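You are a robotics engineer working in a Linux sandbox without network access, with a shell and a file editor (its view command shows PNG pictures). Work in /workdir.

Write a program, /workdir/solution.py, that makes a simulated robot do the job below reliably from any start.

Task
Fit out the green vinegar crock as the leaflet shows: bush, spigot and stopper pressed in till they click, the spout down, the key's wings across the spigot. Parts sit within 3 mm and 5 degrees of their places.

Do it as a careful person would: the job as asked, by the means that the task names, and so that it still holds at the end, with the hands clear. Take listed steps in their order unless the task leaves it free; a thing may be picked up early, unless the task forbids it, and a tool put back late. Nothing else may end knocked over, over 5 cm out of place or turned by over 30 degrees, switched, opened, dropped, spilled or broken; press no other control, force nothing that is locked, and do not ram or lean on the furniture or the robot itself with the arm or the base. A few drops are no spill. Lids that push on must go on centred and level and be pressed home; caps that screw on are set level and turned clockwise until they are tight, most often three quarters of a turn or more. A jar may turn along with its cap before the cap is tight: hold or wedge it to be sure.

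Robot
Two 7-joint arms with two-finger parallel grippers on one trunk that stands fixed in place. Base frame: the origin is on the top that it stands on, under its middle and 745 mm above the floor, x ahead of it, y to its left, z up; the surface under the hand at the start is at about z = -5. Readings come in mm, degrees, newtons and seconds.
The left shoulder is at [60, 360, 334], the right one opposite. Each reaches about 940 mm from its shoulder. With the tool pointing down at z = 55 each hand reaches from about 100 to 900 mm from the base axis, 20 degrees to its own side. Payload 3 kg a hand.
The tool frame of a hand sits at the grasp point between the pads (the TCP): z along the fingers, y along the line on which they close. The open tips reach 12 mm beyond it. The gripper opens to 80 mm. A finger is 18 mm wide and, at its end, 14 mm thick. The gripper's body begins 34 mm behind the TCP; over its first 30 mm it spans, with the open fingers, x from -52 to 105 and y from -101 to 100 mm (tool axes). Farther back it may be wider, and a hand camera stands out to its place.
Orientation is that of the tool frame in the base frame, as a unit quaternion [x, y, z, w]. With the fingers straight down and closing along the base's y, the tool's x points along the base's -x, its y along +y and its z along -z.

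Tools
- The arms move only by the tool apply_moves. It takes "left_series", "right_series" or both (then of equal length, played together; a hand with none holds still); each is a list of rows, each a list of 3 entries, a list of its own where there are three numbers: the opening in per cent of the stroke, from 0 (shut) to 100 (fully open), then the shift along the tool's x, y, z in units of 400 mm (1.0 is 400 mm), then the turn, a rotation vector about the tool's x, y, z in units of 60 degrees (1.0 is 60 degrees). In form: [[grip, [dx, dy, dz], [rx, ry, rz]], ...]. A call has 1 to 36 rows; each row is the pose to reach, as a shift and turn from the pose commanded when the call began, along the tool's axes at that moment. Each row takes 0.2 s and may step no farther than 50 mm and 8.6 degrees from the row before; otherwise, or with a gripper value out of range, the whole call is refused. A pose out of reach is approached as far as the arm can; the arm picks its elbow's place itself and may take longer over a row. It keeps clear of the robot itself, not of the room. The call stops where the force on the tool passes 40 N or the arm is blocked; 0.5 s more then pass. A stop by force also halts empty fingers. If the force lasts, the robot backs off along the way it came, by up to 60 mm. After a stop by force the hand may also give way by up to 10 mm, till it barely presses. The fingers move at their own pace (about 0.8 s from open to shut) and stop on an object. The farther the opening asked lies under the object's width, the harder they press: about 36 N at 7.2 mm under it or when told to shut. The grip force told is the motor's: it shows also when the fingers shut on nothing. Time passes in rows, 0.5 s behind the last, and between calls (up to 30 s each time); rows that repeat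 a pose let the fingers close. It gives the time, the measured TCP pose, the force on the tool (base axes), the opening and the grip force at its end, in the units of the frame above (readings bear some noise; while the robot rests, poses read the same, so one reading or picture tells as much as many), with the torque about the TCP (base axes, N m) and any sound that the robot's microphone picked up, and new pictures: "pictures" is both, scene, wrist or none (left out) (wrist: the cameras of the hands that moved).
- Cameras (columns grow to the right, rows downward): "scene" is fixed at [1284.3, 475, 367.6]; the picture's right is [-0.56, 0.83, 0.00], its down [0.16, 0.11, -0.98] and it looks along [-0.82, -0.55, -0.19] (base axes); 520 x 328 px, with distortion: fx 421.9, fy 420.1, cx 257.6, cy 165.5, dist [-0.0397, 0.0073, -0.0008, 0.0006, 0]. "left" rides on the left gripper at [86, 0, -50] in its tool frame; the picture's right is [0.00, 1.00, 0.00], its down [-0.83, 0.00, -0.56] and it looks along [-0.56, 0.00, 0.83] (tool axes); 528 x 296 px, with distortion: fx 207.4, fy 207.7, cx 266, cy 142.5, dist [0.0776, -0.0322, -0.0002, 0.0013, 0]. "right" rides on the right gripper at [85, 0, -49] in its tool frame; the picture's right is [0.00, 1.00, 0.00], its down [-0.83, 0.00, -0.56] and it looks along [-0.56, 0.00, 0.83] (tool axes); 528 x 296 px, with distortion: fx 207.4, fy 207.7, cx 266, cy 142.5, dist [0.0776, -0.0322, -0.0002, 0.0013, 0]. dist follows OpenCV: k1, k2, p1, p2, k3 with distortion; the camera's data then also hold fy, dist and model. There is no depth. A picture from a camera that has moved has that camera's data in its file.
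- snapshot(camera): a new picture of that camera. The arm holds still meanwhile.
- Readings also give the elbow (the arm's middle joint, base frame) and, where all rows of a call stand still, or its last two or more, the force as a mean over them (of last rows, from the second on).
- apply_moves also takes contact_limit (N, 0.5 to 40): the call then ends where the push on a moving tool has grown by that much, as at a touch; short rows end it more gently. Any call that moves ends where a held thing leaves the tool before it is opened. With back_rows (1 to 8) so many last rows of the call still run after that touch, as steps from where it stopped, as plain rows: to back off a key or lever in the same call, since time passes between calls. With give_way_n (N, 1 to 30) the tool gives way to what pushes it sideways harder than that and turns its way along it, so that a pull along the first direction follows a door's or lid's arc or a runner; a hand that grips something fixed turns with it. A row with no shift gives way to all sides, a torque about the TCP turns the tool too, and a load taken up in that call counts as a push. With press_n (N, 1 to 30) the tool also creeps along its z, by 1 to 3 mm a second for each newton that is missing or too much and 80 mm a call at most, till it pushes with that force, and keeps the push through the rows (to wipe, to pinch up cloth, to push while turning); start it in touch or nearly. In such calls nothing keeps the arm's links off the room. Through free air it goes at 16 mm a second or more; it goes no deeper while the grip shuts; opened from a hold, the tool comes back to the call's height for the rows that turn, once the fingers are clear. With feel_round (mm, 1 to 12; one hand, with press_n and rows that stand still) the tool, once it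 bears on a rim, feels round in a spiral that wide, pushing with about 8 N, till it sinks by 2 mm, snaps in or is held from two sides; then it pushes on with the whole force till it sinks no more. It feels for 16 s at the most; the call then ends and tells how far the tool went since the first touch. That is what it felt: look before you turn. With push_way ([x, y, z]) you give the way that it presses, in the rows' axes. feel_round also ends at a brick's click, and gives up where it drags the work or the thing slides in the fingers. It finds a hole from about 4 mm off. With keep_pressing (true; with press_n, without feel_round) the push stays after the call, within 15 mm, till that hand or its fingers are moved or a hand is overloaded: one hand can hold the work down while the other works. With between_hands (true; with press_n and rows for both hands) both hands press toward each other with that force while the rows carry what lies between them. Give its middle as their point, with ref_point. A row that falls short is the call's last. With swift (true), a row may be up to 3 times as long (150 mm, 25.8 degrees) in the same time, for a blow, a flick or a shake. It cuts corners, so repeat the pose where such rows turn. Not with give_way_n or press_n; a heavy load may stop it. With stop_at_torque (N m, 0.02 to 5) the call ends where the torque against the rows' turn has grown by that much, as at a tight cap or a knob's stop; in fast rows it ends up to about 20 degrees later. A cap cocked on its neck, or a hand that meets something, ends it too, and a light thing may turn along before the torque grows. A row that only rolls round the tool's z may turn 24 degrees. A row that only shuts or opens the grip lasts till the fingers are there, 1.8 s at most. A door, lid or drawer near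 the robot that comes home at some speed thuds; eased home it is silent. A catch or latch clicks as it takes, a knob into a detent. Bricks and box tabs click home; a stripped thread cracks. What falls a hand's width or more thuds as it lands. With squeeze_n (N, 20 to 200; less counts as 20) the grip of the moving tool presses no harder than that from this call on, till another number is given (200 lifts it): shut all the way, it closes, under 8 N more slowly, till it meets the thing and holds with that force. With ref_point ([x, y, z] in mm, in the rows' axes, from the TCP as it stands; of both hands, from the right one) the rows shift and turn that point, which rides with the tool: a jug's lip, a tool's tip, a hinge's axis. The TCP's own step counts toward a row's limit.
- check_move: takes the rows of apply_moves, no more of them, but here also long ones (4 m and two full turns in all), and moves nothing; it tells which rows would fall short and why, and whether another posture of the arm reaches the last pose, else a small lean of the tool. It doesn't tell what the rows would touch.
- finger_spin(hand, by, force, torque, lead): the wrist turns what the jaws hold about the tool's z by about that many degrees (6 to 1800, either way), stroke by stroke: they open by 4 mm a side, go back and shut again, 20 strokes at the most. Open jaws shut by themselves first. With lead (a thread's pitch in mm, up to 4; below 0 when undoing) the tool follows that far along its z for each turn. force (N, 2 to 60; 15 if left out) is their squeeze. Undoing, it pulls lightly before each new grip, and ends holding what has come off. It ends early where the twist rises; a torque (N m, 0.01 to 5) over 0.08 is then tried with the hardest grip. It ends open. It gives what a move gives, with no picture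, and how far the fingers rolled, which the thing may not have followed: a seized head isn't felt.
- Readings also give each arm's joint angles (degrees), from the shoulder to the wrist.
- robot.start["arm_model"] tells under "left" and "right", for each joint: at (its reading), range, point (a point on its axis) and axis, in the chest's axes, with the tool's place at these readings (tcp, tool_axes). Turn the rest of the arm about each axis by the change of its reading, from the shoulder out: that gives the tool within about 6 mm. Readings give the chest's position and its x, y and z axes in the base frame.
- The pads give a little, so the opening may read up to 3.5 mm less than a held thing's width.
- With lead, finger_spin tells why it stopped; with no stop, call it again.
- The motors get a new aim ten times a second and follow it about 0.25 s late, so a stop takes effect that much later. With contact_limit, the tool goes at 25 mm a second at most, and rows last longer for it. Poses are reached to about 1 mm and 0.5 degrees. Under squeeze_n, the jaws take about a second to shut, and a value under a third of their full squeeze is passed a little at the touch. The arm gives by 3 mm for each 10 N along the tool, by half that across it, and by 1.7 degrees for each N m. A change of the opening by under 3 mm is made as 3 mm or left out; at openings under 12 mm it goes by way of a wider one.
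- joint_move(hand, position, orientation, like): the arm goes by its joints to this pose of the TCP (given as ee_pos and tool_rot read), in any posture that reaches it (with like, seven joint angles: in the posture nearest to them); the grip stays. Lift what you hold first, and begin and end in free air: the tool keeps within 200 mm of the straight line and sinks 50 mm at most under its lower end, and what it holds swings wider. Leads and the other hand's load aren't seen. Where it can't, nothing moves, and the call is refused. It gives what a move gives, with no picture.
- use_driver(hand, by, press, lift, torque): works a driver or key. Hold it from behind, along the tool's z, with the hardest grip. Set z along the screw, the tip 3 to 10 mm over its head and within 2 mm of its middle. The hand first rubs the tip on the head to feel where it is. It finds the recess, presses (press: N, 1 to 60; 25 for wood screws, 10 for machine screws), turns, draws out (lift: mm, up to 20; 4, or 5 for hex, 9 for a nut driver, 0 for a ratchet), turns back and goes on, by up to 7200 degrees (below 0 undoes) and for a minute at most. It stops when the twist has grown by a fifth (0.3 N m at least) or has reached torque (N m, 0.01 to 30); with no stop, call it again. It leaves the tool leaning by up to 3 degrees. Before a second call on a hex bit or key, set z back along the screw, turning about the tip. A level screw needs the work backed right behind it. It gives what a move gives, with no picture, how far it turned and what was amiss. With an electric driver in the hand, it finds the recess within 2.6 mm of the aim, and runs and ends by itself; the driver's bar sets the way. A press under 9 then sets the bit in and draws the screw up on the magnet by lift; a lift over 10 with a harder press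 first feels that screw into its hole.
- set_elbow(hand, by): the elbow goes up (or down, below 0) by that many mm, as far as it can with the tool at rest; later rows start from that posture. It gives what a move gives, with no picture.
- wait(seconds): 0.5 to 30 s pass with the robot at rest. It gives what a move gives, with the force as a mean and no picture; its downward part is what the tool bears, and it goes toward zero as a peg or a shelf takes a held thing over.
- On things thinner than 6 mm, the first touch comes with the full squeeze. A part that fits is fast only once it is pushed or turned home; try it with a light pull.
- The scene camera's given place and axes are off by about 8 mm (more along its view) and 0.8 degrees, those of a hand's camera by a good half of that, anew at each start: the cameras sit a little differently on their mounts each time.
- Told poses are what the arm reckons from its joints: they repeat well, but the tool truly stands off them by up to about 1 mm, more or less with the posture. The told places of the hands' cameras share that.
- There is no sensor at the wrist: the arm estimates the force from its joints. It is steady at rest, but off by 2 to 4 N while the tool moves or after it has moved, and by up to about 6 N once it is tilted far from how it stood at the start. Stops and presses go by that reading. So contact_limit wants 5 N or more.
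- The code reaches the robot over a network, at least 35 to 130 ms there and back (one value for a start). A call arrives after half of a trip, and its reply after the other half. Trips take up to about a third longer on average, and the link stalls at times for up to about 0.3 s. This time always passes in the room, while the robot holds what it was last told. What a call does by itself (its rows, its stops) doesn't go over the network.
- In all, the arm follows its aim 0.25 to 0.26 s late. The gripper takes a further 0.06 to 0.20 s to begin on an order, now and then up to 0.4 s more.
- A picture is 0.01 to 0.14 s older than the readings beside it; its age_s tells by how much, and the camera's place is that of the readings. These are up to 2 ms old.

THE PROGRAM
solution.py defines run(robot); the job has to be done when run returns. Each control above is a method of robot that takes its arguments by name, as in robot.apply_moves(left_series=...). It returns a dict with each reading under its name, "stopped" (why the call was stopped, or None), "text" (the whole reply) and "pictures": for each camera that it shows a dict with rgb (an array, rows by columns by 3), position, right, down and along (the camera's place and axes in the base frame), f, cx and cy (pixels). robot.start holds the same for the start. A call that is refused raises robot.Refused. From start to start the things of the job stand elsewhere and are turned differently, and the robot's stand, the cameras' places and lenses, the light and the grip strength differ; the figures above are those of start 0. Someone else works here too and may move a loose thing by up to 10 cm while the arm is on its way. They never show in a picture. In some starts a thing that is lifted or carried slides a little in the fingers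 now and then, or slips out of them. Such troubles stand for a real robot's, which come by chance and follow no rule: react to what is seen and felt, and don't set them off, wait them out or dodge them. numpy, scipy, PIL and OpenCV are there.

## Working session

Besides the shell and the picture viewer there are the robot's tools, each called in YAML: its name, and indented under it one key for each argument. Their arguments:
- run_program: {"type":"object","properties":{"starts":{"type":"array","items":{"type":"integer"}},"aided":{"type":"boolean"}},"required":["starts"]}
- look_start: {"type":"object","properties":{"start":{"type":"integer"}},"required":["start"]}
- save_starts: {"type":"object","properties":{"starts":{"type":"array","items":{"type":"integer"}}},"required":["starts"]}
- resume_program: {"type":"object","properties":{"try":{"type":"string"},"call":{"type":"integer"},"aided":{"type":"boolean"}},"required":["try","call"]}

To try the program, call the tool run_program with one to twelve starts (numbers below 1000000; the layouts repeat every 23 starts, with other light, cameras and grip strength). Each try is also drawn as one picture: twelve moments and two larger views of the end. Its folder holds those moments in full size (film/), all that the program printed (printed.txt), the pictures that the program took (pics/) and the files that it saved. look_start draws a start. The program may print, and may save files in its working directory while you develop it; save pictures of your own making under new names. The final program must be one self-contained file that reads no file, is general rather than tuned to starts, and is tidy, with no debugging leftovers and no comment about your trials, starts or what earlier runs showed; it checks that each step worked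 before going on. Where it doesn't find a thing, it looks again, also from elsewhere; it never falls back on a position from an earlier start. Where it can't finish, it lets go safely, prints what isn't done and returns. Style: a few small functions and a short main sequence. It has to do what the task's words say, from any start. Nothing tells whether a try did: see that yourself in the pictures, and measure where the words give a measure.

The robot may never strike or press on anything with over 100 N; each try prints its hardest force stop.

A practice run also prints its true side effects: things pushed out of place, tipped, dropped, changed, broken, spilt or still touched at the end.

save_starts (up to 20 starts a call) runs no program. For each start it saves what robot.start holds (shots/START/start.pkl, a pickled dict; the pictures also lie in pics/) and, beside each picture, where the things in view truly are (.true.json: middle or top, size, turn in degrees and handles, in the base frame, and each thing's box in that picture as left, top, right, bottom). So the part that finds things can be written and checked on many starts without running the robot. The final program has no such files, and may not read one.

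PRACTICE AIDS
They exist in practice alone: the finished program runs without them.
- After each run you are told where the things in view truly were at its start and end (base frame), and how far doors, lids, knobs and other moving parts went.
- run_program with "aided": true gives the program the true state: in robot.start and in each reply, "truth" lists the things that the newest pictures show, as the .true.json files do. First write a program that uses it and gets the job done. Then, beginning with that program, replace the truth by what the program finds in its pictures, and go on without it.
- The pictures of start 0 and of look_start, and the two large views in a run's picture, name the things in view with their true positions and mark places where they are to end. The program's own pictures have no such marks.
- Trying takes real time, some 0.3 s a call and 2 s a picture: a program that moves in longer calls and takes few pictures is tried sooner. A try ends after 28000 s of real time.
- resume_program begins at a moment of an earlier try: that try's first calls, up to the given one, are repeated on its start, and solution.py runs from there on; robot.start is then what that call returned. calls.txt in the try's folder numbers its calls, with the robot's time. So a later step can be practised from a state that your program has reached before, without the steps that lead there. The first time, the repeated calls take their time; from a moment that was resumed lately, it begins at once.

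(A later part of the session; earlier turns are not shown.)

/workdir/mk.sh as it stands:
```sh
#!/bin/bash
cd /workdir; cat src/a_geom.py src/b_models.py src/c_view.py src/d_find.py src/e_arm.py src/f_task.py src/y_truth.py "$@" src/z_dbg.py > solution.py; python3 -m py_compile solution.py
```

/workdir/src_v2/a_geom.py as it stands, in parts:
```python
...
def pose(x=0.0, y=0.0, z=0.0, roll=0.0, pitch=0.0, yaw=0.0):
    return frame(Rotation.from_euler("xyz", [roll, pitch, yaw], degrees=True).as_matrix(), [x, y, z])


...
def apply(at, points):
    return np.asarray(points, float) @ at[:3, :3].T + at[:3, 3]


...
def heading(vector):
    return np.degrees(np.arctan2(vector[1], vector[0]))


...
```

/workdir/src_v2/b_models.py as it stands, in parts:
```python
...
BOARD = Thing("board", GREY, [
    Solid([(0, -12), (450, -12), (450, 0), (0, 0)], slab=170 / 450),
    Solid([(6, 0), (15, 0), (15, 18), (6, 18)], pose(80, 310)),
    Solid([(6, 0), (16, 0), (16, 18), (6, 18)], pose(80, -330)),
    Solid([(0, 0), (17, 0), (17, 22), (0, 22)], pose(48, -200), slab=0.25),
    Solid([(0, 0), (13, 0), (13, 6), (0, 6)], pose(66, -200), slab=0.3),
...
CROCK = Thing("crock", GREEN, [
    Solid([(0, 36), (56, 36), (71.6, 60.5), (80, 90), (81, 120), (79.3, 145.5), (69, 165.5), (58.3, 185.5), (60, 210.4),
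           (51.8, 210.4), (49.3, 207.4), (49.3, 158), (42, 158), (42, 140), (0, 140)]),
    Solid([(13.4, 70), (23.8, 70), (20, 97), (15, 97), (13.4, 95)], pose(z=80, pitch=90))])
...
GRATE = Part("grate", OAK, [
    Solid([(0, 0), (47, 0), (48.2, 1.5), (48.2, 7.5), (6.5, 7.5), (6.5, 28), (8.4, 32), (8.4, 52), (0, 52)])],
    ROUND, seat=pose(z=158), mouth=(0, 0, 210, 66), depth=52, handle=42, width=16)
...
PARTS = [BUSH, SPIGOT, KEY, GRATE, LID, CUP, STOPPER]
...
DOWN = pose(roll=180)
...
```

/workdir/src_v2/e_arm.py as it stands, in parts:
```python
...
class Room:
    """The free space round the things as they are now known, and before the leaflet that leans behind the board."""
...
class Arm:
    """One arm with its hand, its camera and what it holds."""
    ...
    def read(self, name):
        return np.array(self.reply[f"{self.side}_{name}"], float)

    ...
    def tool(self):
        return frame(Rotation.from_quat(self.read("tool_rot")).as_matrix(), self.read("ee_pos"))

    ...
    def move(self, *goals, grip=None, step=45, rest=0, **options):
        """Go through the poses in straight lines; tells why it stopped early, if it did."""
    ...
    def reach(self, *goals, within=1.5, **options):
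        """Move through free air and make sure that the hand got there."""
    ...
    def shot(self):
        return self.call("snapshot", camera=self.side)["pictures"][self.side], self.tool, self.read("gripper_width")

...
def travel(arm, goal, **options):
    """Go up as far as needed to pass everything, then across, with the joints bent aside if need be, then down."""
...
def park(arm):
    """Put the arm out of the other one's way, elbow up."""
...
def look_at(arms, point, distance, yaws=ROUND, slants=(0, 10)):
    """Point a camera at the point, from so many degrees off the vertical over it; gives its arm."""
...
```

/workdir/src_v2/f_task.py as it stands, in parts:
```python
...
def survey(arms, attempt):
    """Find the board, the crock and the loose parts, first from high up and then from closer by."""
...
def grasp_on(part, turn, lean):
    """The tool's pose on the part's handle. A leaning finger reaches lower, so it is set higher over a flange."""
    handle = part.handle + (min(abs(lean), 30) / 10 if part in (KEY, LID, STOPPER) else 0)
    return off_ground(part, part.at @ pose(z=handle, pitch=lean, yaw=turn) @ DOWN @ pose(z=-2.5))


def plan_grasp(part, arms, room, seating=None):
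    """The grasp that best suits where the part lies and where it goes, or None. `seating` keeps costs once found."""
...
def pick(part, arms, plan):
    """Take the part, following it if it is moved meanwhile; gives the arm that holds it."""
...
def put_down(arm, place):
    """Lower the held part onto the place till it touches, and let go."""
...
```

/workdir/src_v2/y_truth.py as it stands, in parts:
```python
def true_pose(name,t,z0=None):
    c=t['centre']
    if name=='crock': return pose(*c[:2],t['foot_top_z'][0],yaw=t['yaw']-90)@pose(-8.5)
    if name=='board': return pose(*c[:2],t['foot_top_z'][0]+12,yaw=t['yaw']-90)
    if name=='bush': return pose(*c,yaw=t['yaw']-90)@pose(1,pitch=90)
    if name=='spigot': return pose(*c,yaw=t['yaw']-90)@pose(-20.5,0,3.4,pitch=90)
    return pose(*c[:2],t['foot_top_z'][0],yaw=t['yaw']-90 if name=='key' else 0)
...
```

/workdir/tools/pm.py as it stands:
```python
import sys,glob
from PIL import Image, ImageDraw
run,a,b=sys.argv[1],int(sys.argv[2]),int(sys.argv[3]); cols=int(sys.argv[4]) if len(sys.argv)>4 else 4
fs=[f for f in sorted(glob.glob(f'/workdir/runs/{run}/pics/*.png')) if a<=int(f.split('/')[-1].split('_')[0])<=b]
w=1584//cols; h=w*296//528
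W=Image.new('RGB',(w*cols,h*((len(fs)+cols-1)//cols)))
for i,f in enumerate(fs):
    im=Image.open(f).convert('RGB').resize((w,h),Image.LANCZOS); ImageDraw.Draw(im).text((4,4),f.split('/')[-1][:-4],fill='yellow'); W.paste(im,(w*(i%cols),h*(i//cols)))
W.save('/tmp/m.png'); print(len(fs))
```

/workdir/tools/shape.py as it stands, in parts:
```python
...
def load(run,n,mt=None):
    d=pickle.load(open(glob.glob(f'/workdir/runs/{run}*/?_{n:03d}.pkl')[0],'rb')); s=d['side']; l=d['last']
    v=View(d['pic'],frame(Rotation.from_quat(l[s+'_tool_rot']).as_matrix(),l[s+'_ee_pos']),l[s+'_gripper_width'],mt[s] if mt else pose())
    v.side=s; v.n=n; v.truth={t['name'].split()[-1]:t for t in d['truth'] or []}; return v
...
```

resume_program:
  try: "065_start102"
  call: 311
  aided: true

```text
start 102: the program ran to its end; ended at 573 s after 27 calls; force stops 0; side effects: none; picture: runs/066_start102/film.png
truly, at the start (base frame, mm): spigot key middle [461.0, 87.0, 28.0], turned 168.0 degrees; round wooden grate middle [434.0, -630.0, 32.0], turned -94.0 degrees; stoneware lid middle [488.0, 215.0, 26.0], turned -116.0 degrees; filling cup middle [583.0, -626.0, 38.0], turned -20.0 degrees; cork bush middle [564.0, -405.0, 28.0], turned 88.0 degrees; boxwood spigot middle [589.0, 4.0, 35.0], turned 88.0 degrees; knobbed stopper middle [386.0, -16.0, 25.0], turned -41.0 degrees; stoneware crock middle [454.0, -201.0, 111.0], turned 88.0 degrees; crock parts board middle [514.0, -203.0, 17.0], turned 88.0 degrees
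truly, at the end (base frame, mm): spigot key middle [586.0, -205.0, 100.0], turned -91.0 degrees; round wooden grate middle [444.0, -201.0, 190.0], turned 24.0 degrees; stoneware lid middle [488.0, 215.0, 26.0], turned -116.0 degrees; filling cup middle [583.0, -626.0, 38.0], turned -20.0 degrees; cork bush middle [541.0, -204.0, 86.0], turned 88.0 degrees; boxwood spigot middle [578.0, -205.0, 83.0], turned 88.0 degrees; knobbed stopper middle [386.0, -16.0, 25.0], turned -41.0 degrees; stoneware crock middle [453.0, -201.0, 111.0], turned 88.0 degrees; crock parts board middle [514.0, -204.0, 17.0], turned 88.0 degrees; leaflet middle [210.0, 46.0, 127.0], turned 93.0 degrees
start 553.4 [442.4, -200.8, 209.8] F [-1.3, -1.7, 0.7] w 15.2 ('grate', [443.0, -202.0, 191.0], 0, 25.0) ('crock', [452.0, -201.0, 111.0], 90, 88.0) 
[[  -0.02   -1.      0.    442.4 ]
 [  -1.      0.02   -0.   -200.8 ]
 [   0.     -0.     -1.    209.8 ]
 [   0.      0.      0.      1.  ]]
open 29 555.1 [441.7, -200.6, 211.8] F [-6.3, -1.9, 6.5] w 28.5 ('grate', [446.0, -202.0, 194.0], 5, 25.0) ('crock', [453.0, -201.0, 111.0], 90, 88.0) 
open 40 557.2 [441.5, -200.2, 215.0] F [-7.0, 0.9, 9.0] w 39.2 ('grate', [449.0, -201.0, 198.0], 11, 26.0) ('crock', [453.0, -201.0, 111.0], 90, 88.0) 
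open 50 559.3 [441.2, -200.3, 217.2] F [-4.7, -4.1, 5.7] w 49.5 ('grate', [452.0, -201.0, 202.0], 16, 26.0) ('crock', [453.0, -201.0, 111.0], 90, 88.0) 
down 560.6 [442.1, -200.8, 213.5] F [-8.3, -1.4, 12.7] w 48.8 ('grate', [455.0, -202.0, 197.0], 8, 25.0) ('crock', [457.0, -202.0, 113.0], 93, 88.0) 
down 561.8 [442.0, -200.5, 213.4] F [-9.2, -2.7, 16.2] w 48.5 ('grate', [455.0, -201.0, 196.0], 8, 25.0) ('crock', [457.0, -202.0, 113.0], 93, 88.0) 
down 563.0 [441.8, -200.6, 213.2] F [-9.6, -1.9, 19.9] w 48.5 ('grate', [455.0, -202.0, 196.0], 8, 25.0) ('crock', [457.0, -202.0, 113.0], 93, 88.0) 
down 564.3 [442.0, -200.3, 213.2] F [-10.8, -3.6, 21.9] w 48.2 ('grate', [455.0, -201.0, 196.0], 8, 25.0) ('crock', [457.0, -202.0, 113.0], 93, 88.0) 
down 565.5 [442.4, -200.5, 213.1] F [-10.8, -2.0, 24.7] w 48.0 ('grate', [455.0, -201.0, 196.0], 8, 25.0) ('crock', [458.0, -202.0, 113.0], 93, 88.0) 
down 566.8 [442.9, -200.4, 212.8] F [-11.9, -2.2, 28.1] w 48.0 ('grate', [456.0, -201.0, 196.0], 8, 25.0) ('crock', [458.0, -202.0, 113.0], 93, 88.0) 
down 568.0 [442.8, -200.2, 212.6] F [-12.8, -3.7, 32.3] w 47.5 ('grate', [456.0, -201.0, 196.0], 8, 25.0) ('crock', [458.0, -202.0, 113.0], 93, 88.0) 
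down 569.2 [443.0, -201.1, 198.5] F [-0.8, -1.8, 1.2] w 49.8 ('grate', [444.0, -201.0, 190.0], 0, 24.0) ('crock', [453.0, -201.0, 111.0], 90, 88.0) 
here 570.1 [441.7, -201.3, 210.0] F [-1.1, -1.3, 0.6] w 49.8 ('grate', [444.0, -201.0, 190.0], 0, 24.0) ('crock', [453.0, -201.0, 111.0], 90, 88.0) 
up 572.5 [442.4, -200.8, 235.3] F [-0.2, -2.5, 0.9] w 49.8 ('grate', [444.0, -201.0, 190.0], 0, 24.0) ('crock', [453.0, -201.0, 111.0], 90, 88.0)
```

```bash
cd /workdir && cat > /tmp/exp6.py <<'E'
def run(robot):
    arms = left, right = Arm(robot, "left"), Arm(robot, "right")
    left.other, right.other = right, left
    arm = right; arm.grip = 0
    def st(label):
        r=arm.reply; s=robot.snapshot(camera=arm.side)
        T={t['name'].split()[-1]:t for t in s.get('truth') or []}
        print(label, r['t'], r['right_ee_pos'], 'F',r['right_wrist_force'], 'w',r['right_gripper_width'],r['right_gripper_force'], *[(k,T[k]['centre'],T[k].get('tilt'),T[k].get('yaw')) for k in ('grate',) if k in T], r['stopped'] or '')
    st('start'); print(arm.tool.round(2))
    here=arm.tool
    arm.move(grip=29,rest=4); st('open')
    for n in (5,30,100):
        arm.move(grip=0,rest=n,squeeze_n=60); st(f'shut {n}')
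        arm.move(grip=29,rest=4); st('open')
E
./mk.sh /tmp/exp6.py
```

```text
(no output)
```

resume_program:
  try: "065_start102"
  call: 298
  aided: true

```text
start 102: the program ran to its end; ended at 570 s after 17 calls; force stops 0; side effects: crock grate is still touched; picture: runs/067_start102/film.png
truly, at the start (base frame, mm): spigot key middle [461.0, 87.0, 28.0], turned 168.0 degrees; round wooden grate middle [434.0, -630.0, 32.0], turned -94.0 degrees; stoneware lid middle [488.0, 215.0, 26.0], turned -116.0 degrees; filling cup middle [583.0, -626.0, 38.0], turned -20.0 degrees; cork bush middle [564.0, -405.0, 28.0], turned 88.0 degrees; boxwood spigot middle [589.0, 4.0, 35.0], turned 88.0 degrees; knobbed stopper middle [386.0, -16.0, 25.0], turned -41.0 degrees; stoneware crock middle [454.0, -201.0, 111.0], turned 88.0 degrees; crock parts board middle [514.0, -203.0, 17.0], turned 88.0 degrees
truly, at the end (base frame, mm): spigot key middle [586.0, -205.0, 100.0], turned -91.0 degrees; round wooden grate middle [430.0, -637.0, 33.0], turned -94.0 degrees; stoneware lid middle [488.0, 215.0, 26.0], turned -116.0 degrees; filling cup middle [583.0, -626.0, 38.0], turned -20.0 degrees; cork bush middle [540.0, -204.0, 86.0], turned 88.0 degrees; boxwood spigot middle [578.0, -205.0, 83.0], turned 88.0 degrees; knobbed stopper middle [386.0, -16.0, 25.0], turned -41.0 degrees; stoneware crock middle [452.0, -201.0, 111.0], turned 88.0 degrees; crock parts board middle [514.0, -204.0, 17.0], turned 88.0 degrees
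start 531.9 [434.2, -631.0, 50.6] F [-1.6, -2.2, 1.8] w 15.2 44.7 ('grate', [433.0, -631.0, 32.0], 0, -94.0) 
[[  -0.86    0.5     0.    434.2 ]
 [   0.5     0.86    0.   -631.  ]
 [   0.      0.     -1.     50.6 ]
 [   0.      0.      0.      1.  ]]
open 533.6 [434.3, -631.0, 51.1] F [-1.2, -2.4, 3.3] w 29.2 0.0 ('grate', [430.0, -637.0, 33.0], 1, -94.0) 
shut 5 535.6 [434.2, -631.0, 50.9] F [-1.9, -2.2, 4.3] w 15.5 45.5 ('grate', [434.0, -631.0, 33.0], 1, -94.0) 
open 537.3 [434.1, -630.8, 51.1] F [-1.7, -2.5, 2.7] w 28.5 0.2 ('grate', [430.0, -636.0, 33.0], 1, -94.0) 
shut 30 544.1 [434.1, -631.0, 50.8] F [-1.2, -2.4, 4.5] w 15.5 45.1 ('grate', [434.0, -631.0, 33.0], 1, -94.0) 
open 545.9 [434.0, -631.0, 51.0] F [-1.8, -2.3, 2.4] w 29.5 0.1 ('grate', [430.0, -637.0, 33.0], 1, -94.0) 
shut 100 568.0 [434.1, -631.0, 50.9] F [-1.0, -2.2, 4.1] w 15.5 45.0 ('grate', [434.0, -631.0, 33.0], 1, -94.0) 
open 569.6 [434.1, -631.0, 50.9] F [-1.0, -2.1, 4.4] w 29.5 0.1 ('grate', [430.0, -637.0, 33.0], 1, -94.0)
```

```bash
cd /workdir && python3 - <<'E'
import json,numpy as np
for r,n in (('065_start95','356_left'),('065_start102','335_right')):
    j=json.load(open(f'runs/{r}/pics/{n}.json')); d,a=np.array(j['down']),np.array(j['along'])
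    z=-0.56*d+0.83*a; print(r,np.degrees(np.arccos(-z[2]/np.linalg.norm(z))))
E
cat > /tmp/exp7.py <<'E'
def run(robot):
    arms = left, right = Arm(robot, "left"), Arm(robot, "right")
    left.other, right.other = right, left
    T={}
    for arm in arms:
        arm.reach(pose(420, arm.shoulder[1]*.55, 460, yaw=180) @ pose(pitch=-28) @ DOWN, rest=1)
        arm.shot()
    T=_spy.truth
    BOARD.at,CROCK.at=true_pose('board',T['board']),true_pose('crock',T['crock'])
    if 'grate' not in T:
        for y in (280,-280): look_at(arms, apply(BOARD.at, [0, y, 0]), 360).shot()
    for p in PARTS:
        if p.name in T: p.at=true_pose(p.name,T[p.name])
    g=plan_grasp(GRATE,arms,Room(GRATE)); arm=g.arm; park(arm.other)
    yaw0=heading(g.at[:3,1])+90; z0=GRATE.at[2,3]
    def goal(yaw,lean,dx=0,dy=0):
        GRATE.at=pose(*T['grate']['centre'][:2],z0)
        return GRATE.at@grasp_on(GRATE,yaw0+yaw,lean)@pose(dx,dy)
    travel(arm,pose(z=60)@goal(0,0),grip=29); arm.shot()
    rng=np.random.default_rng(0)
    for lean in (0,10):
        out=[]
        for c in range(60):
            yaw=-22+c*0.75
            arm.move(goal(yaw,lean,*rng.normal(0,.5,2)),step=15)
            arm.move(grip=0,rest=1,squeeze_n=60); w=arm.read('gripper_width'); f=arm.read('gripper_force')
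            before=np.array(T['grate']['centre'])
            arm.move(grip=29,pictures='wrist')
            rel=(heading(arm.tool[:3,0])-T['grate']['yaw'])%180
            out.append(f"{rel:.0f}:{w}")
            if norm(T['grate']['centre']-before)>4.5:
                out[-1]+='CLING'; here=arm.tool
                for k in range(12):
                    arm.move(rest=35); b=np.array(T['grate']['centre'])
                    arm.move(grip=29+10*((k+1)%2),pictures='wrist')
                    if norm(T['grate']['centre']-b)<2.5 and k%2==0: break
                out[-1]+=f'({k})'
                arm.move(pose(z=30)@here,grip=39); arm.shot(); arm.move(pose(z=30)@goal(yaw,lean),grip=29)
        print('lean',lean,'force',f,' '.join(out))
E
./mk.sh /tmp/exp7.py
```

```text
065_start95 4.6744814440840585
065_start102 0.23890385347255952
```

run_program:
  starts: [102,95,62]
  aided: true

```text
start 102: the program ran to its end; ended at 314 s after 251 calls; force stops 1, the hardest at 40 N; side effects: crock grate is still touched; picture: runs/068_start102/film.png
truly, at the start (base frame, mm): spigot key middle [461.0, 87.0, 28.0], turned 168.0 degrees; round wooden grate middle [434.0, -630.0, 32.0], turned -94.0 degrees; stoneware lid middle [488.0, 215.0, 26.0], turned -116.0 degrees; filling cup middle [583.0, -626.0, 38.0], turned -20.0 degrees; cork bush middle [564.0, -405.0, 28.0], turned 88.0 degrees; boxwood spigot middle [589.0, 4.0, 35.0], turned 88.0 degrees; knobbed stopper middle [386.0, -16.0, 25.0], turned -41.0 degrees; stoneware crock middle [454.0, -201.0, 111.0], turned 88.0 degrees; crock parts board middle [514.0, -203.0, 17.0], turned 88.0 degrees
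truly, at the end (base frame, mm): spigot key middle [461.0, 87.0, 28.0], turned 168.0 degrees; round wooden grate middle [392.0, -646.0, 32.0], turned -76.0 degrees; stoneware lid middle [488.0, 215.0, 26.0], turned -116.0 degrees; filling cup middle [583.0, -626.0, 38.0], turned -20.0 degrees; cork bush middle [564.0, -404.0, 28.0], turned 91.0 degrees; boxwood spigot middle [589.0, 4.0, 35.0], turned 88.0 degrees; knobbed stopper middle [386.0, -16.0, 25.0], turned -41.0 degrees
lean 0 force 45.2 42:15.5 42:15.5 41:15.5 42:15.5 42:15.5 42:15.5 41:15.2 41:15.5 42:15.5 42:15.5 41:15.5 41:15.5 42:15.5 42:15.5 42:15.2 42:15.5 42:15.2 42:15.2 41:15.5 42:15.2 42:15.2 42:15.5 42:15.2 42:15.2 42:15.2 42:15.2 42:15.8 42:15.8 42:15.8 42:15.8 41:15.8 42:15.8 42:15.2 42:15.8 42:15.8 42:15.5 42:15.8 42:15.5 42:15.5 42:15.8 42:15.8 42:15.8 42:15.8 42:15.8 42:15.8 42:15.8 43:15.5 42:15.5 42:15.5 42:15.5 42:15.5 42:15.5 42:15.5 42:15.5 42:15.5 42:15.5 42:15.5 42:15.5 43:15.5 42:15.5
lean 10 force 44.7 43:15.5 42:15.5 43:15.8 44:15.8 45:15.8 45:15.8 46:15.8 45:15.5 46:15.5 46:15.8 47:15.8 47:15.8 47:15.8 47:15.0 49:16.0 48:16.0 49:15.5 50:15.5 50:15.5 50:16.0 51:15.5 51:15.5 51:16.0 53:15.8 53:15.5 53:15.5 54:15.5 54:16.0 55:15.5 55:15.2 55:16.0 55:15.5 56:15.5 57:16.0 58:16.0 58:15.5 59:15.2 59:16.0 59:15.5 60:15.2 61:15.8 62:15.5 62:15.5 63:15.8 63:15.5 64:15.8 65:15.2 65:15.8 65:15.8 65:15.8 65:15.0 66:16.0 66:16.0 67:15.8 66:16.0 66:15.0 67:16.0 67:16.0 68:15.0 68:16.0

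start 95: the program ran to its end; ended at 4 s after 4 calls; force stops 0; side effects: none; picture: runs/068_start95/film.png
truly, at the start (base frame, mm): spigot key middle [631.0, 295.0, 34.0], turned 114.0 degrees; round wooden grate middle [325.0, -362.0, 38.0], turned 0.0 degrees; stoneware lid middle [493.0, 315.0, 32.0], turned -11.0 degrees; filling cup middle [417.0, -389.0, 44.0], turned -79.0 degrees; cork bush middle [561.0, -264.0, 34.0], turned 83.0 degrees; boxwood spigot middle [622.0, 141.0, 40.0], turned 83.0 degrees; knobbed stopper middle [420.0, 180.0, 30.0], turned -144.0 degrees; leaflet middle [229.0, 221.0, 132.0], turned 76.0 degrees; stoneware crock middle [470.0, -51.0, 117.0], turned 83.0 degrees
truly, at the end (base frame, mm): spigot key middle [631.0, 295.0, 34.0], turned 114.0 degrees; round wooden grate middle [325.0, -362.0, 38.0], turned 0.0 degrees; stoneware lid middle [493.0, 315.0, 32.0], turned -11.0 degrees; filling cup middle [417.0, -389.0, 44.0], turned -79.0 degrees; cork bush middle [561.0, -264.0, 34.0], turned 83.0 degrees; boxwood spigot middle [622.0, 141.0, 40.0], turned 83.0 degrees; knobbed stopper middle [420.0, 180.0, 30.0], turned -144.0 degrees; stoneware crock middle [470.0, -51.0, 117.0], turned 83.0 degrees; leaflet middle [229.0, 221.0, 132.0], turned 76.0 degrees
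run:1461 KeyError('board')

start 62: the program ran to its end; ended at 11 s after 7 calls; force stops 0; side effects: none; picture: runs/068_start62/film.png
truly, at the start (base frame, mm): spigot key middle [619.0, 411.0, 32.0], turned 129.0 degrees; round wooden grate middle [58.0, -114.0, 36.0], turned -129.0 degrees; stoneware lid middle [700.0, 323.0, 30.0], turned -109.0 degrees; filling cup middle [241.0, -210.0, 42.0], turned -118.0 degrees; cork bush middle [318.0, -136.0, 32.0], turned 52.0 degrees; boxwood spigot middle [578.0, 181.0, 39.0], turned 52.0 degrees; knobbed stopper middle [424.0, 280.0, 29.0], turned 12.0 degrees; leaflet middle [364.0, 516.0, 131.0], turned 52.0 degrees; stoneware crock middle [349.0, 93.0, 115.0], turned 52.0 degrees; crock parts board middle [396.0, 56.0, 21.0], turned 52.0 degrees
truly, at the end (base frame, mm): spigot key middle [619.0, 411.0, 32.0], turned 129.0 degrees; round wooden grate middle [58.0, -114.0, 36.0], turned -129.0 degrees; stoneware lid middle [700.0, 323.0, 30.0], turned -109.0 degrees; filling cup middle [241.0, -210.0, 42.0], turned -118.0 degrees; cork bush middle [318.0, -136.0, 32.0], turned 52.0 degrees; boxwood spigot middle [578.0, 181.0, 39.0], turned 52.0 degrees; knobbed stopper middle [424.0, 280.0, 29.0], turned 12.0 degrees; stoneware crock middle [349.0, 93.0, 115.0], turned 52.0 degrees
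travel:825 < run:1471 Trouble('the left arm finds no free way')
```

```bash
cd /workdir && n=$(grep -n "passed its limit" runs/068_start102/log.txt | head -1 | cut -d: -f1); sed -n "$((n-3)),$((n+2))p" runs/068_start102/log.txt | sed 's/ q=\[[^]]*\]//' | cut -c1-260
cat > /tmp/exp7.py <<'E'
def run(robot):
    arms = left, right = Arm(robot, "left"), Arm(robot, "right")
    left.other, right.other = right, left
    T=_spy.truth
    survey(arms,0)
    arm=pick(GRATE,arms,plan_grasp); g=arm.grasp; origin=arm.origin
    put_down(arm,origin); arm.shot()
    yaw0=heading((origin@g.at)[:3,1])+90; z0=origin[2,3]
    def goal(yaw,lean,dx=0,dy=0):
        GRATE.at=pose(*T['grate']['centre'][:2],z0)
        return GRATE.at@grasp_on(GRATE,yaw0+yaw,lean)@pose(dx,dy)
    arm.move(pose(z=40)@goal(0,0),grip=29)
    rng=np.random.default_rng(0)
    for lean,sq in ((0,60),(0,20),(15,60)):
        out=[]
        for c in range(50):
            yaw=rng.uniform(-12,12)
            arm.move(goal(yaw,lean,*rng.normal(0,.5,2)),step=15)
            if arm.move(grip=0,rest=2,squeeze_n=sq): out.append('STOP')
            w=arm.read('gripper_width'); f=arm.read('gripper_force')
            before=np.array(T['grate']['centre']); rel0=(heading(arm.tool[:3,0])-T['grate']['yaw'])%45
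            arm.move(grip=29,pictures='wrist')
            rel=(heading(arm.tool[:3,0])-T['grate']['yaw'])%45
            out.append(f"{rel0:02.0f}>{rel:.0f}:{w}")
            if norm(T['grate']['centre']-before)>4.5:
                out[-1]+='CLING'; here=arm.tool
                for k in range(12):
                    arm.move(grip=29,rest=35,pictures='wrist'); b=np.array(T['grate']['centre'])
                    arm.move(grip=39,pictures='wrist')
                    if norm(T['grate']['centre']-b)<2.5: break
                out[-1]+=f'({k})'
                arm.move(pose(z=30)@here,grip=39); arm.shot(); arm.move(pose(z=30)@goal(yaw,lean),grip=29)
        print('lean',lean,'force',f,' '.join(sorted(out)))
E
./mk.sh /tmp/exp7.py
```

```text
88 apply_moves right {} t=120.1 p=[409.2, -625.9, 50.6] F=[0.3, 0.3, 7.5] w=29.2/0.1 
# MOVED grate [406.0, -632.0, 32.0] -> [408.0, -626.0, 32.0] yaw -66.0->-65.0 tilt 0
89 apply_moves right {'squeeze_n': 60} t=121.1 p=[408.5, -626.2, 50.5] F=[-1.7, -1.6, 7.4] w=15.5/44.5 
90 apply_moves right {} t=122.1 p=[408.6, -626.3, 50.6] F=[-0.8, -1.4, -0.3] w=21.5/0.0 stops so far: 1, the hardest at 40 N | stopped in row 1 (right hand): the force on the tool passed its limit at 40 N (the readings are from after the stop); the commanded p
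91 apply_moves right {'squeeze_n': 60} t=123.0 p=[408.7, -626.2, 50.6] F=[-0.7, -1.3, -0.4] w=15.8/44.3 stops so far: 1, the hardest at 40 N
# MOVED grate [408.0, -626.0, 32.0] -> [406.0, -632.0, 33.0] yaw -65.0->-64.0 tilt 1
```

run_program:
  starts: [102,95,62,69]
  aided: true

```text
start 102: the program ran to its end; ended at 550 s after 360 calls; force stops 0; side effects: crock grate is still touched; picture: runs/069_start102/film.png
truly, at the start (base frame, mm): spigot key middle [461.0, 87.0, 28.0], turned 168.0 degrees; round wooden grate middle [434.0, -630.0, 32.0], turned -94.0 degrees; stoneware lid middle [488.0, 215.0, 26.0], turned -116.0 degrees; filling cup middle [583.0, -626.0, 38.0], turned -20.0 degrees; cork bush middle [564.0, -405.0, 28.0], turned 88.0 degrees; boxwood spigot middle [589.0, 4.0, 35.0], turned 88.0 degrees; knobbed stopper middle [386.0, -16.0, 25.0], turned -41.0 degrees; stoneware crock middle [454.0, -201.0, 111.0], turned 88.0 degrees; crock parts board middle [514.0, -203.0, 17.0], turned 88.0 degrees
truly, at the end (base frame, mm): spigot key middle [461.0, 87.0, 28.0], turned 168.0 degrees; round wooden grate middle [527.0, -697.0, 30.0], turned 6.0 degrees; stoneware lid middle [488.0, 215.0, 26.0], turned -116.0 degrees; filling cup middle [583.0, -626.0, 38.0], turned -20.0 degrees; cork bush middle [564.0, -404.0, 28.0], turned 92.0 degrees; boxwood spigot middle [589.0, 4.0, 35.0], turned 88.0 degrees; knobbed stopper middle [386.0, -16.0, 25.0], turned -41.0 degrees
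lean 0 force 45.3 06>6:15.2 09>9:15.2 10>10:15.2 10>10:16.0 13>13:15.2 13>13:15.5 13>13:15.5 13>13:15.5 13>13:15.5 13>13:15.5 13>13:15.5 13>13:15.5 13>13:15.5 13>13:15.5 13>13:15.5 13>13:15.5 13>13:15.5 13>13:15.5 14>14:15.2 14>14:15.2 14>14:15.2 14>14:15.2 14>14:15.5 14>14:15.5 14>14:15.5 14>14:15.5 14>14:15.5 14>14:15.5 14>14:15.5 14>14:15.5 14>14:15.5 14>14:15.5 14>14:15.5 14>14:15.5 14>14:15.5 14>14:15.5 14>14:15.5 14>14:15.5 14>14:15.5 14>14:15.5 14>14:15.5 16>16:15.8 17>17:15.8 21>21:15.5 21>21:15.5 21>21:15.5 22>22:16.0 25>25:15.2 26>26:15.8 27>27:16.0
lean 0 force 17.9 08>8:15.8 11>11:16.0 13>13:15.5 13>13:15.5 13>13:15.5 13>13:15.8 13>13:15.8 13>13:15.8 13>13:15.8 13>13:15.8 13>13:15.8 13>13:15.8 13>13:15.8 13>13:15.8 13>13:15.8 13>13:15.8 13>13:16.0 13>13:16.0 13>13:16.0 13>13:16.0 13>13:16.0 13>13:16.0 14>14:15.2 14>14:15.5 14>14:15.8 14>14:15.8 14>14:15.8 14>14:15.8 14>14:15.8 14>14:15.8 14>14:15.8 15>15:15.5 16>16:15.8 16>16:15.8 18>18:15.5 20>20:16.0 21>21:15.8 21>21:15.8 21>21:15.8 23>23:15.5 23>23:15.5 23>23:16.0 24>24:15.5 24>24:16.0 25>25:15.5 25>25:15.8 26>26:16.0 27>27:15.5 27>27:16.0 32>32:15.5
lean 15 force 45.1 01>1:15.0 02>2:15.0 03>3:15.0 04>4:15.0 06>6:15.0 06>6:15.0 06>6:15.2 08>8:15.2 10>10:15.2 11>11:15.2 12>12:15.2 13>13:15.0 13>13:15.0 13>13:15.2 14>14:15.0 14>14:15.2 14>14:15.2 15>15:15.0 15>15:15.2 15>15:15.2 16>16:15.0 16>16:15.2 16>16:15.2 17>17:15.0 18>18:15.2 18>18:15.2 19>19:15.2 20>20:15.2 21>21:15.0 21>21:15.2 22>22:15.2 23>23:15.0 23>23:15.0 23>23:15.2 23>23:15.2 26>26:15.2 27>27:15.2 28>28:15.2 30>30:15.0 30>30:15.2 30>30:15.2 31>31:15.2 31>31:15.2 31>31:15.2 33>33:15.2 35>35:15.2 37>37:15.2 41>41:15.2 42>42:15.2 44>44:15.2

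start 95: the program ran to its end; ended at 539 s after 363 calls; force stops 0; side effects: crock grate is still touched; picture: runs/069_start95/film.png
truly, at the start (base frame, mm): spigot key middle [631.0, 295.0, 34.0], turned 114.0 degrees; round wooden grate middle [325.0, -362.0, 38.0], turned 0.0 degrees; stoneware lid middle [493.0, 315.0, 32.0], turned -11.0 degrees; filling cup middle [417.0, -389.0, 44.0], turned -79.0 degrees; cork bush middle [561.0, -264.0, 34.0], turned 83.0 degrees; boxwood spigot middle [622.0, 141.0, 40.0], turned 83.0 degrees; knobbed stopper middle [420.0, 180.0, 30.0], turned -144.0 degrees; leaflet middle [229.0, 221.0, 132.0], turned 76.0 degrees; stoneware crock middle [470.0, -51.0, 117.0], turned 83.0 degrees
truly, at the end (base frame, mm): spigot key middle [631.0, 295.0, 34.0], turned 114.0 degrees; round wooden grate middle [357.0, -327.0, 38.0], turned 8.0 degrees; stoneware lid middle [493.0, 315.0, 32.0], turned -11.0 degrees; filling cup middle [417.0, -389.0, 44.0], turned -79.0 degrees; cork bush middle [561.0, -263.0, 33.0], turned 86.0 degrees; boxwood spigot middle [622.0, 141.0, 40.0], turned 83.0 degrees; knobbed stopper middle [420.0, 180.0, 30.0], turned -144.0 degrees; gift goods board middle [419.0, -408.0, -214.0], turned 83.0 degrees; stoneware crock middle [470.0, -51.0, 117.0], turned 83.0 degrees; crock parts board middle [530.0, -59.0, 22.0], turned 83.0 degrees; brown carton left bottom flap middle [535.0, -170.0, -212.0], turned to 0.0 degrees (shut 90.0, open 0.0); brown carton front bottom flap middle [544.0, -136.0, -219.0], turned to 0.0 degrees (shut 90.0, open 0.0)
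truly, parts that move: brown carton left bottom flap turns from 90 (shut) to 0 (open) degrees: 0 at the start, 0 to 0 on the way, 0 at the end; brown carton front bottom flap turns from 90 (shut) to 0 (open) degrees: 0 at the start, 0 to 0 on the way, 0 at the end
lean 0 force 39.7 00>0:15.0 01>1:15.4 01>1:15.4 02>2:15.0 02>2:15.4 03>3:15.8 04>4:14.9 04>4:15.0 04>4:15.0 04>4:15.4 05>5:15.2 05>5:15.4 07>7:15.8 09>9:15.8 10>10:15.4 12>12:15.2 13>13:15.8 22>22:15.8 25>25:16.0 27>27:15.4 29>29:15.4 29>29:16.0 31>31:15.4 31>31:15.4 31>31:15.8 32>32:15.4 34>34:15.2 34>34:15.2 34>34:15.5 34>34:15.8 35>35:15.4 36>36:15.4 37>37:15.2 37>37:15.4 37>37:15.8 38>38:15.2 39>39:15.4 39>39:15.4 40>40:15.4 40>40:15.8 41>41:15.0 41>41:15.0 41>41:15.2 41>41:15.4 42>42:15.5 42>42:15.7 43>43:15.0 43>43:16.0 44>44:15.0 45>45:16.0
lean 0 force 20.3 01>1:15.7 01>1:16.0 02>2:15.7 02>2:15.7 02>2:15.8 03>3:15.5 03>3:15.7 03>3:15.7 03>3:15.7 03>3:15.7 03>3:15.7 03>3:15.7 03>3:15.7 03>3:15.7 03>3:15.7 03>3:15.7 03>3:15.7 03>3:15.7 03>3:15.7 03>3:15.7 03>3:15.7 03>3:15.7 03>3:15.7 03>3:15.7 03>3:15.8 03>3:15.8 03>3:15.8 03>3:15.8 03>3:15.8 03>3:15.8 03>3:15.8 03>3:15.8 03>3:15.8 03>3:15.8 03>3:15.8 03>3:15.8 03>3:15.8 03>3:15.8 03>3:15.8 03>3:15.8 03>3:15.8 03>3:15.8 03>3:15.8 03>3:15.8 03>3:15.8 03>3:15.8 04>4:15.4 04>4:15.7 33>33:15.7 38>38:15.4
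lean 15 force 39.5 02>2:14.9 02>2:15.7 03>3:15.8 04>4:15.0 04>4:15.8 05>5:15.4 05>5:15.8 25>25:15.7 27>27:15.4 28>28:16.0 29>29:14.9 29>29:15.2 29>29:15.4 29>29:15.7 29>29:15.8 30>30:14.9 30>30:15.4 30>30:15.7 31>31:15.7 32>32:15.7 32>32:15.8 33>33:15.7 33>33:15.8 34>34:15.2 34>34:15.4 35>35:15.2 35>35:15.8 37>37:15.2 37>37:15.5 37>37:15.8 38>38:15.7 38>38:15.7 39>39:15.8 40>40:15.2 40>40:15.4 40>40:15.7 40>40:15.8 41>41:14.9 41>41:15.5 41>41:15.7 42>42:14.9 42>42:15.5 42>42:16.0 43>43:15.0 43>43:15.8 43>43:16.0 44>44:15.7 44>44:15.8 45>45:15.5 45>45:15.7

start 62: the program ran to its end; ended at 548 s after 363 calls; force stops 1, the hardest at 40 N; side effects: crock grate is still touched; picture: runs/069_start62/film.png
truly, at the start (base frame, mm): spigot key middle [619.0, 411.0, 32.0], turned 129.0 degrees; round wooden grate middle [58.0, -114.0, 36.0], turned -129.0 degrees; stoneware lid middle [700.0, 323.0, 30.0], turned -109.0 degrees; filling cup middle [241.0, -210.0, 42.0], turned -118.0 degrees; cork bush middle [318.0, -136.0, 32.0], turned 52.0 degrees; boxwood spigot middle [578.0, 181.0, 39.0], turned 52.0 degrees; knobbed stopper middle [424.0, 280.0, 29.0], turned 12.0 degrees; leaflet middle [364.0, 516.0, 131.0], turned 52.0 degrees; stoneware crock middle [349.0, 93.0, 115.0], turned 52.0 degrees; crock parts board middle [396.0, 56.0, 21.0], turned 52.0 degrees
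truly, at the end (base frame, mm): spigot key middle [619.0, 411.0, 32.0], turned 129.0 degrees; round wooden grate middle [40.0, -131.0, 36.0], turned -109.0 degrees; stoneware lid middle [700.0, 323.0, 30.0], turned -109.0 degrees; filling cup middle [241.0, -210.0, 42.0], turned -118.0 degrees; cork bush middle [319.0, -135.0, 32.0], turned 54.0 degrees; boxwood spigot middle [578.0, 181.0, 39.0], turned 52.0 degrees; knobbed stopper middle [424.0, 280.0, 29.0], turned 12.0 degrees; gift goods board middle [124.0, -188.0, -216.0], turned 52.0 degrees; stoneware crock middle [349.0, 93.0, 115.0], turned 52.0 degrees; crock parts board middle [396.0, 56.0, 21.0], turned 52.0 degrees
lean 0 force 30.5 00>0:16.1 01>1:16.1 01>1:16.1 01>1:16.1 01>1:16.1 02>2:16.1 03>3:16.1 03>3:16.1 03>3:16.1 04>4:15.8 04>4:15.8 04>4:16.1 04>4:16.1 05>5:15.8 06>6:15.8 07>7:15.8 07>7:15.8 07>7:15.8 08>8:15.8 08>8:15.8 09>9:15.8 10>10:15.8 10>10:15.8 11>11:15.8 12>12:15.8 12>12:15.8 31>31:15.8 34>34:15.8 35>35:15.8 36>36:15.8 36>36:15.8 36>36:15.8 36>36:15.8 36>36:15.8 37>37:15.8 37>37:15.8 37>37:15.8 37>37:15.8 38>38:15.8 38>38:15.8 39>39:15.8 39>39:15.8 40>40:15.8 40>40:15.8 41>41:15.8 41>41:16.1 42>42:16.1 43>43:16.1 43>43:16.1 44>44:16.1
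lean 0 force 19.3 00>0:16.1 02>2:16.1 02>2:16.1 03>3:16.1 03>3:16.1 04>4:15.8 04>4:15.8 04>4:16.1 04>4:16.1 05>5:15.8 05>5:15.8 06>6:15.8 06>6:15.8 06>6:15.8 07>7:15.8 07>7:15.8 07>7:15.8 08>8:15.8 08>8:15.8 09>9:15.8 09>9:15.8 09>9:15.8 09>9:15.8 09>9:15.8 09>9:15.8 10>10:15.8 10>10:15.8 10>10:15.8 10>10:15.8 15>15:16.1 15>15:16.1 15>15:16.1 17>17:16.1 17>17:16.1 17>17:16.1 17>17:16.1 17>17:16.1 18>18:16.1 19>19:16.1 19>19:16.1 35>35:15.8 36>36:15.8 36>36:15.8 38>38:15.8 39>39:15.8 39>39:15.8 44>44:16.1 44>44:16.1 44>44:16.1 45>45:16.1 STOP
lean 15 force 30.6 00>0:16.1 03>3:15.8 04>4:15.8 05>5:15.8 05>5:15.8 06>6:15.8 07>7:15.8 08>8:15.8 09>9:15.8 11>11:15.8 22>22:15.8 26>26:16.1 26>26:16.1 28>28:16.1 28>28:16.1 29>29:16.1 31>31:15.8 31>31:15.8 31>31:15.8 32>32:15.8 33>33:15.8 33>33:15.8 33>33:15.8 33>33:15.8 34>34:15.8 34>34:15.8 34>34:15.8 35>35:15.8 35>35:15.8 35>35:15.8 35>35:15.8 36>36:15.8 36>36:15.8 37>37:15.8 38>38:15.8 38>38:15.8 39>39:15.8 39>39:15.8 39>39:15.8 39>39:15.8 40>40:15.8 40>40:15.8 41>41:15.8 41>41:15.8 42>42:16.1 43>43:16.1 43>43:16.1 45>45:16.1 45>45:16.1 45>45:16.1

start 69: the program ran to its end; ended at 563 s after 363 calls; force stops 0; side effects: crock grate is still touched; picture: runs/069_start69/film.png
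truly, at the start (base frame, mm): spigot key middle [576.0, 303.0, 33.0], turned 93.0 degrees; round wooden grate middle [306.0, -332.0, 37.0], turned 91.0 degrees; stoneware lid middle [466.0, 279.0, 31.0], turned -28.0 degrees; filling cup middle [474.0, -417.0, 43.0], turned -120.0 degrees; cork bush middle [518.0, -313.0, 33.0], turned 81.0 degrees; boxwood spigot middle [591.0, 90.0, 40.0], turned 81.0 degrees; knobbed stopper middle [367.0, 80.0, 30.0], turned 140.0 degrees; stoneware crock middle [433.0, -98.0, 116.0], turned 81.0 degrees; crock parts board middle [493.0, -107.0, 22.0], turned 81.0 degrees; leaflet middle [223.0, 199.0, 132.0], turned 78.0 degrees
truly, at the end (base frame, mm): spigot key middle [576.0, 303.0, 33.0], turned 93.0 degrees; round wooden grate middle [269.0, -303.0, 34.0], turned 82.0 degrees; stoneware lid middle [466.0, 279.0, 31.0], turned -28.0 degrees; filling cup middle [474.0, -417.0, 43.0], turned -120.0 degrees; cork bush middle [519.0, -312.0, 33.0], turned 85.0 degrees; boxwood spigot middle [591.0, 90.0, 40.0], turned 81.0 degrees; knobbed stopper middle [367.0, 80.0, 30.0], turned 140.0 degrees; stoneware crock middle [433.0, -98.0, 116.0], turned 81.0 degrees; crock parts board middle [493.0, -107.0, 22.0], turned 81.0 degrees
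lean 0 force 44.0 01>1:15.2 02>2:15.2 08>8:15.8 09>9:15.8 33>33:16.0 37>37:15.2 37>37:15.2 37>37:15.2 37>37:15.2 37>37:15.2 37>37:15.2 37>37:15.2 37>37:15.2 37>37:15.4 37>37:15.4 37>37:15.6 37>37:15.6 37>37:15.6 37>37:15.6 37>37:15.6 37>37:15.6 37>37:15.6 37>37:15.6 37>37:15.6 37>37:15.6 37>37:15.6 37>37:15.6 37>37:15.6 37>37:15.6 37>37:15.6 37>37:15.6 37>37:15.6 37>37:15.6 37>37:15.6 37>37:15.6 37>37:15.6 37>37:15.6 37>37:15.6 37>37:15.6 37>37:15.8 38>38:15.2 38>38:15.2 38>38:15.2 38>38:15.2 38>38:15.2 38>38:15.6 38>38:15.6 38>38:15.6 38>38:15.6 38>38:15.6
lean 0 force 16.4 00>0:15.4 01>1:15.4 01>1:15.4 01>1:15.4 03>3:15.4 04>4:15.4 04>4:15.6 04>4:15.6 05>5:15.6 06>6:15.6 06>6:15.6 06>6:15.6 07>7:15.6 09>9:15.6 09>9:15.6 09>9:15.6 10>10:15.4 10>10:15.6 11>11:15.6 11>11:15.6 12>12:15.0 12>12:15.4 12>12:15.6 13>13:15.4 13>13:15.6 13>13:15.6 13>13:15.6 15>15:15.4 37>37:15.2 37>37:15.2 37>37:15.4 37>37:15.4 37>37:15.6 37>37:15.6 37>37:15.6 37>37:15.6 37>37:15.6 37>37:15.6 37>37:15.6 37>37:15.6 37>37:15.6 37>37:15.6 37>37:15.6 37>37:15.6 37>37:15.6 38>38:0.0 38>38:15.4 38>38:15.6 43>43:15.4 45>45:15.4
lean 15 force 44.3 10>10:15.2 10>10:15.2 10>10:15.2 10>10:15.2 10>10:15.2 10>10:15.2 10>10:15.2 10>10:15.2 10>10:15.2 10>10:15.2 10>10:15.2 10>10:15.2 10>10:15.2 10>10:15.2 10>10:15.2 10>10:15.2 10>10:15.2 10>10:15.2 10>10:15.2 10>10:15.2 10>10:15.2 10>10:15.2 10>10:15.2 10>10:15.2 10>10:15.2 10>10:15.2 10>10:15.2 10>10:15.2 10>10:15.2 10>10:15.2 10>10:15.2 10>10:15.2 10>10:15.2 10>10:15.2 10>10:15.2 10>10:15.2 10>10:15.2 10>10:15.2 10>10:15.2 10>10:15.2 10>10:15.2 10>10:15.2 11>11:15.2 11>11:15.2 11>11:15.2 11>11:15.2 11>11:15.2 11>11:15.2 11>11:15.2 11>11:15.2
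```

```bash
cd /workdir && for r in 068_start102 069_start102 069_start95 069_start62 069_start69; do echo $r; awk '/MOVED grate/{m++} /squeeze_n/{printf "%d", m; m=0; n++; if(n%50==1) printf " "} END{print ""}' runs/$r/log.txt; done; n=$(grep -n "passed its limit" runs/069_start62/log.txt | head -1 | cut -d: -f1); sed -n "$((n-2)),$((n+2))p" runs/069_start62/log.txt | sed 's/ q=\[[^]]*\]//' | cut -c1-220
```

```text
068_start102
0 22222222222222222222222222222222222222022222222222 22222222220100000000000000000000000000000000000000 0000000000000000000
069_start102
0 00000000000000222222222222222222222222222222222222 22122122212222122222200000022100000000111222222221 22222222122122222222221122222120222212211222222212 
069_start95
0 00000000000000000002000000000000000000000000000000 00000022222222222222222222222222222222222222222222 22000000000000000000000000000000000000000000000000 
069_start62
0 00000000000000000000000000000000000000000000000000 01000000000000000000000000000000000000000000000000 00000000000000000000000000000000000000000000000000 
069_start69
0 00000022222222222222222222222222222222222222222222 22222222222222222210000000000000000000000000000000 00000000000000000000000000000000000000000000000000 
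209 apply_moves left {'squeeze_n': 20} t=341.6 p=[42.9, -124.9, 51.6] F=[-0.6, -0.3, -0.6] w=16.1/19.1 
210 apply_moves left {} t=342.9 p=[44.5, -126.3, 52.6] F=[0.8, -0.3, 1.1] w=29.1/0.0 
211 apply_moves left {'squeeze_n': 20} t=344.1 p=[44.4, -126.4, 52.5] F=[-0.2, -1.2, 0.2] w=16.1/12.3 stops so far: 1, the hardest at 40 N | stopped in row 1 (left hand): the force on the tool passed its limit at 40 N (t
212 apply_moves left {} t=345.1 p=[43.1, -125.2, 52.7] F=[0.5, -0.7, 0.8] w=28.8/0.0 stops so far: 1, the hardest at 40 N
213 apply_moves left {'squeeze_n': 20} t=346.8 p=[42.6, -125.4, 52.5] F=[1.8, -1.0, -1.1] w=15.8/19.0 stops so far: 1, the hardest at 40 N
```

```bash
cd /workdir && cat > /tmp/g2.py <<'E'
import glob,re,numpy as np
from numpy.linalg import norm
rows=[]
for f in sorted(glob.glob('runs/04[5-7]*/log.txt')+glob.glob('runs/05[01]*/log.txt')+glob.glob('runs/062*/log.txt')):
    last={};rest={};part=None
    L=open(f).read().split('\n')
    for n,l in enumerate(L):
        if l.startswith('# ====='): part=l.split()[-1]
        m=re.match(r'(\d+) apply_moves (\w+) (\{.*?\}) t=\S+ p=\[.*?\] F=(\[.*?\]) w=([\d.]+)/([\d.]+)',l)
        if not m: continue
        side=m[2];F=np.array(eval(m[4]));w=float(m[5]);g=float(m[6])
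        if side in last:
            F0,w0,g0=last[side]
            if "'contact_limit': 7" in m[3]: rest[side]=F0
            if 'squeeze' in m[3]: rest[side]=F
            if g0>10 and g<1 and 10<w-w0<15 and side in rest:
                rows.append((min(norm(F-F0),norm(F-rest[side])),norm(F-F0),norm(F-rest[side]),w-w0-13,f.split('/')[1],m[1],part,w0,'CAUGHT' in L[n+1]))
        last[side]=F,w,g
rows.sort(reverse=True); print(len(rows))
for r in rows[:25]: print(*[round(x,1) if isinstance(x,float) else x for x in r])
print([(round(r[1],1)) for r in rows if r[6] in('grate','lid') and r[4].startswith('062')])
E
python3 /tmp/g2.py; grep -h "# plan lid" runs/062_start81/log.txt;  grep -h "# plan lid" runs/0[4-6]*/log.txt | awk '{print $5}' | sort -n | uniq -c | tr '\n' ' '
```

```text
647
6.8 23.0 6.8 -0.1 062_start90 161 spigot 10.9 False
6.8 9.7 6.8 0.2 045_start42 165 bush 10.9 False
5.9 7.0 5.9 -0.9 047_start62 371 grate 15.8 True
5.6 6.0 5.6 -0.1 062_start90 260 spigot 11.4 False
5.0 5.0 5.9 0.3 062_start91 169 spigot 11.2 False
5.0 5.0 6.8 -0.1 047_start58 171 spigot 11.5 False
4.9 7.1 4.9 -0.1 045_start45 508 lid 34.1 False
4.7 8.1 4.7 -0.1 045_start44 346 key 10.9 False
4.7 7.5 4.7 0.0 045_start41 574 key 9.0 False
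4.7 4.7 4.8 -1.0 045_start45 95 bush 11.3 True
4.6 5.6 4.6 -0.0 062_start88 100 bush 10.9 False
4.6 5.9 4.6 -0.2 062_start94 324 key 10.9 False
4.5 4.5 4.6 -0.1 045_start41 169 spigot 10.7 False
4.3 4.3 7.5 -0.1 047_start58 108 bush 11.3 False
4.3 6.4 4.3 0.1 050_start54 544 cup 41.8 False
4.3 4.3 5.1 -0.1 046_start53 186 spigot 11.2 False
4.2 7.9 4.2 0.0 047_start61 362 key 9.1 False
4.2 6.4 4.2 -0.1 045_start48 493 spigot 11.2 False
4.0 5.2 4.0 -0.0 045_start47 569 stopper 20.8 False
3.8 3.8 4.6 -0.2 046_start52 196 spigot 11.2 False
3.8 3.8 4.2 0.0 062_start93 232 spigot 10.8 False
3.7 3.7 3.8 0.1 047_start55 184 spigot 11.2 False
3.7 6.0 3.7 -0.2 062_start89 245 spigot 10.8 False
3.7 3.7 4.2 -0.1 051_start56 167 spigot 10.9 False
3.6 3.6 4.8 0.2 062_start81 262 key 10.8 False
[np.float64(3.5), np.float64(2.8), np.float64(2.4), np.float64(2.4), np.float64(3.0), np.float64(2.1), np.float64(2.5), np.float64(1.6), np.float64(1.8), np.float64(1.7), np.float64(1.4), np.float64(2.7), np.float64(0.9), np.float64(0.7), np.float64(0.5), np.float64(0.4), np.float64(0.4), np.float64(0.4), np.float64(0.3), np.float64(0.3), np.float64(0.2), np.float64(0.2), np.float64(0.2), np.float64(0.2)]
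# plan lid left 0.0 plan_grasp 34 True
# plan lid left 0.0 plan_grasp 34 True
# plan lid left 5.0 plan_grasp 34 True
     51 0.0      17 5.0       1 10.0       2 15.0 
```

```bash
cd /workdir && ls runs/065_start96/pics | grep png | tr '\n' ' ' | sed 's/.png//g' | cut -c1-1500; python3 tools/pm.py 065_start96 1 48 4
```

```text
000_left 000_right 000_scene 003_left 006_left 008_left 009_left 013_right 015_right 018_right 019_right 027_left 034_left 036_left 046_right 052_right 054_right 057_right 061_right 068_left 073_right 075_right 079_right 107_right 109_right 133_right 135_right 138_right 141_right 148_left 153_right 155_right 159_right 188_right 190_right 205_left 207_left 210_left 214_left 219_left 221_left 225_left 250_right 252_right 255_right 261_left 297_right 299_right 313_left 315_left 318_left 322_left 327_left 329_left 332_left 340_left 342_left 347_left 349_left 352_left 356_left 362_left 364_left 367_left 374_left 377_left 382_left 384_left 387_left 391_left 405_right 407_right 416_left 418_left 421_left 424_left 431_left 433_left 437_left 459_left 461_left 464_left 477_left 479_left 
12
```

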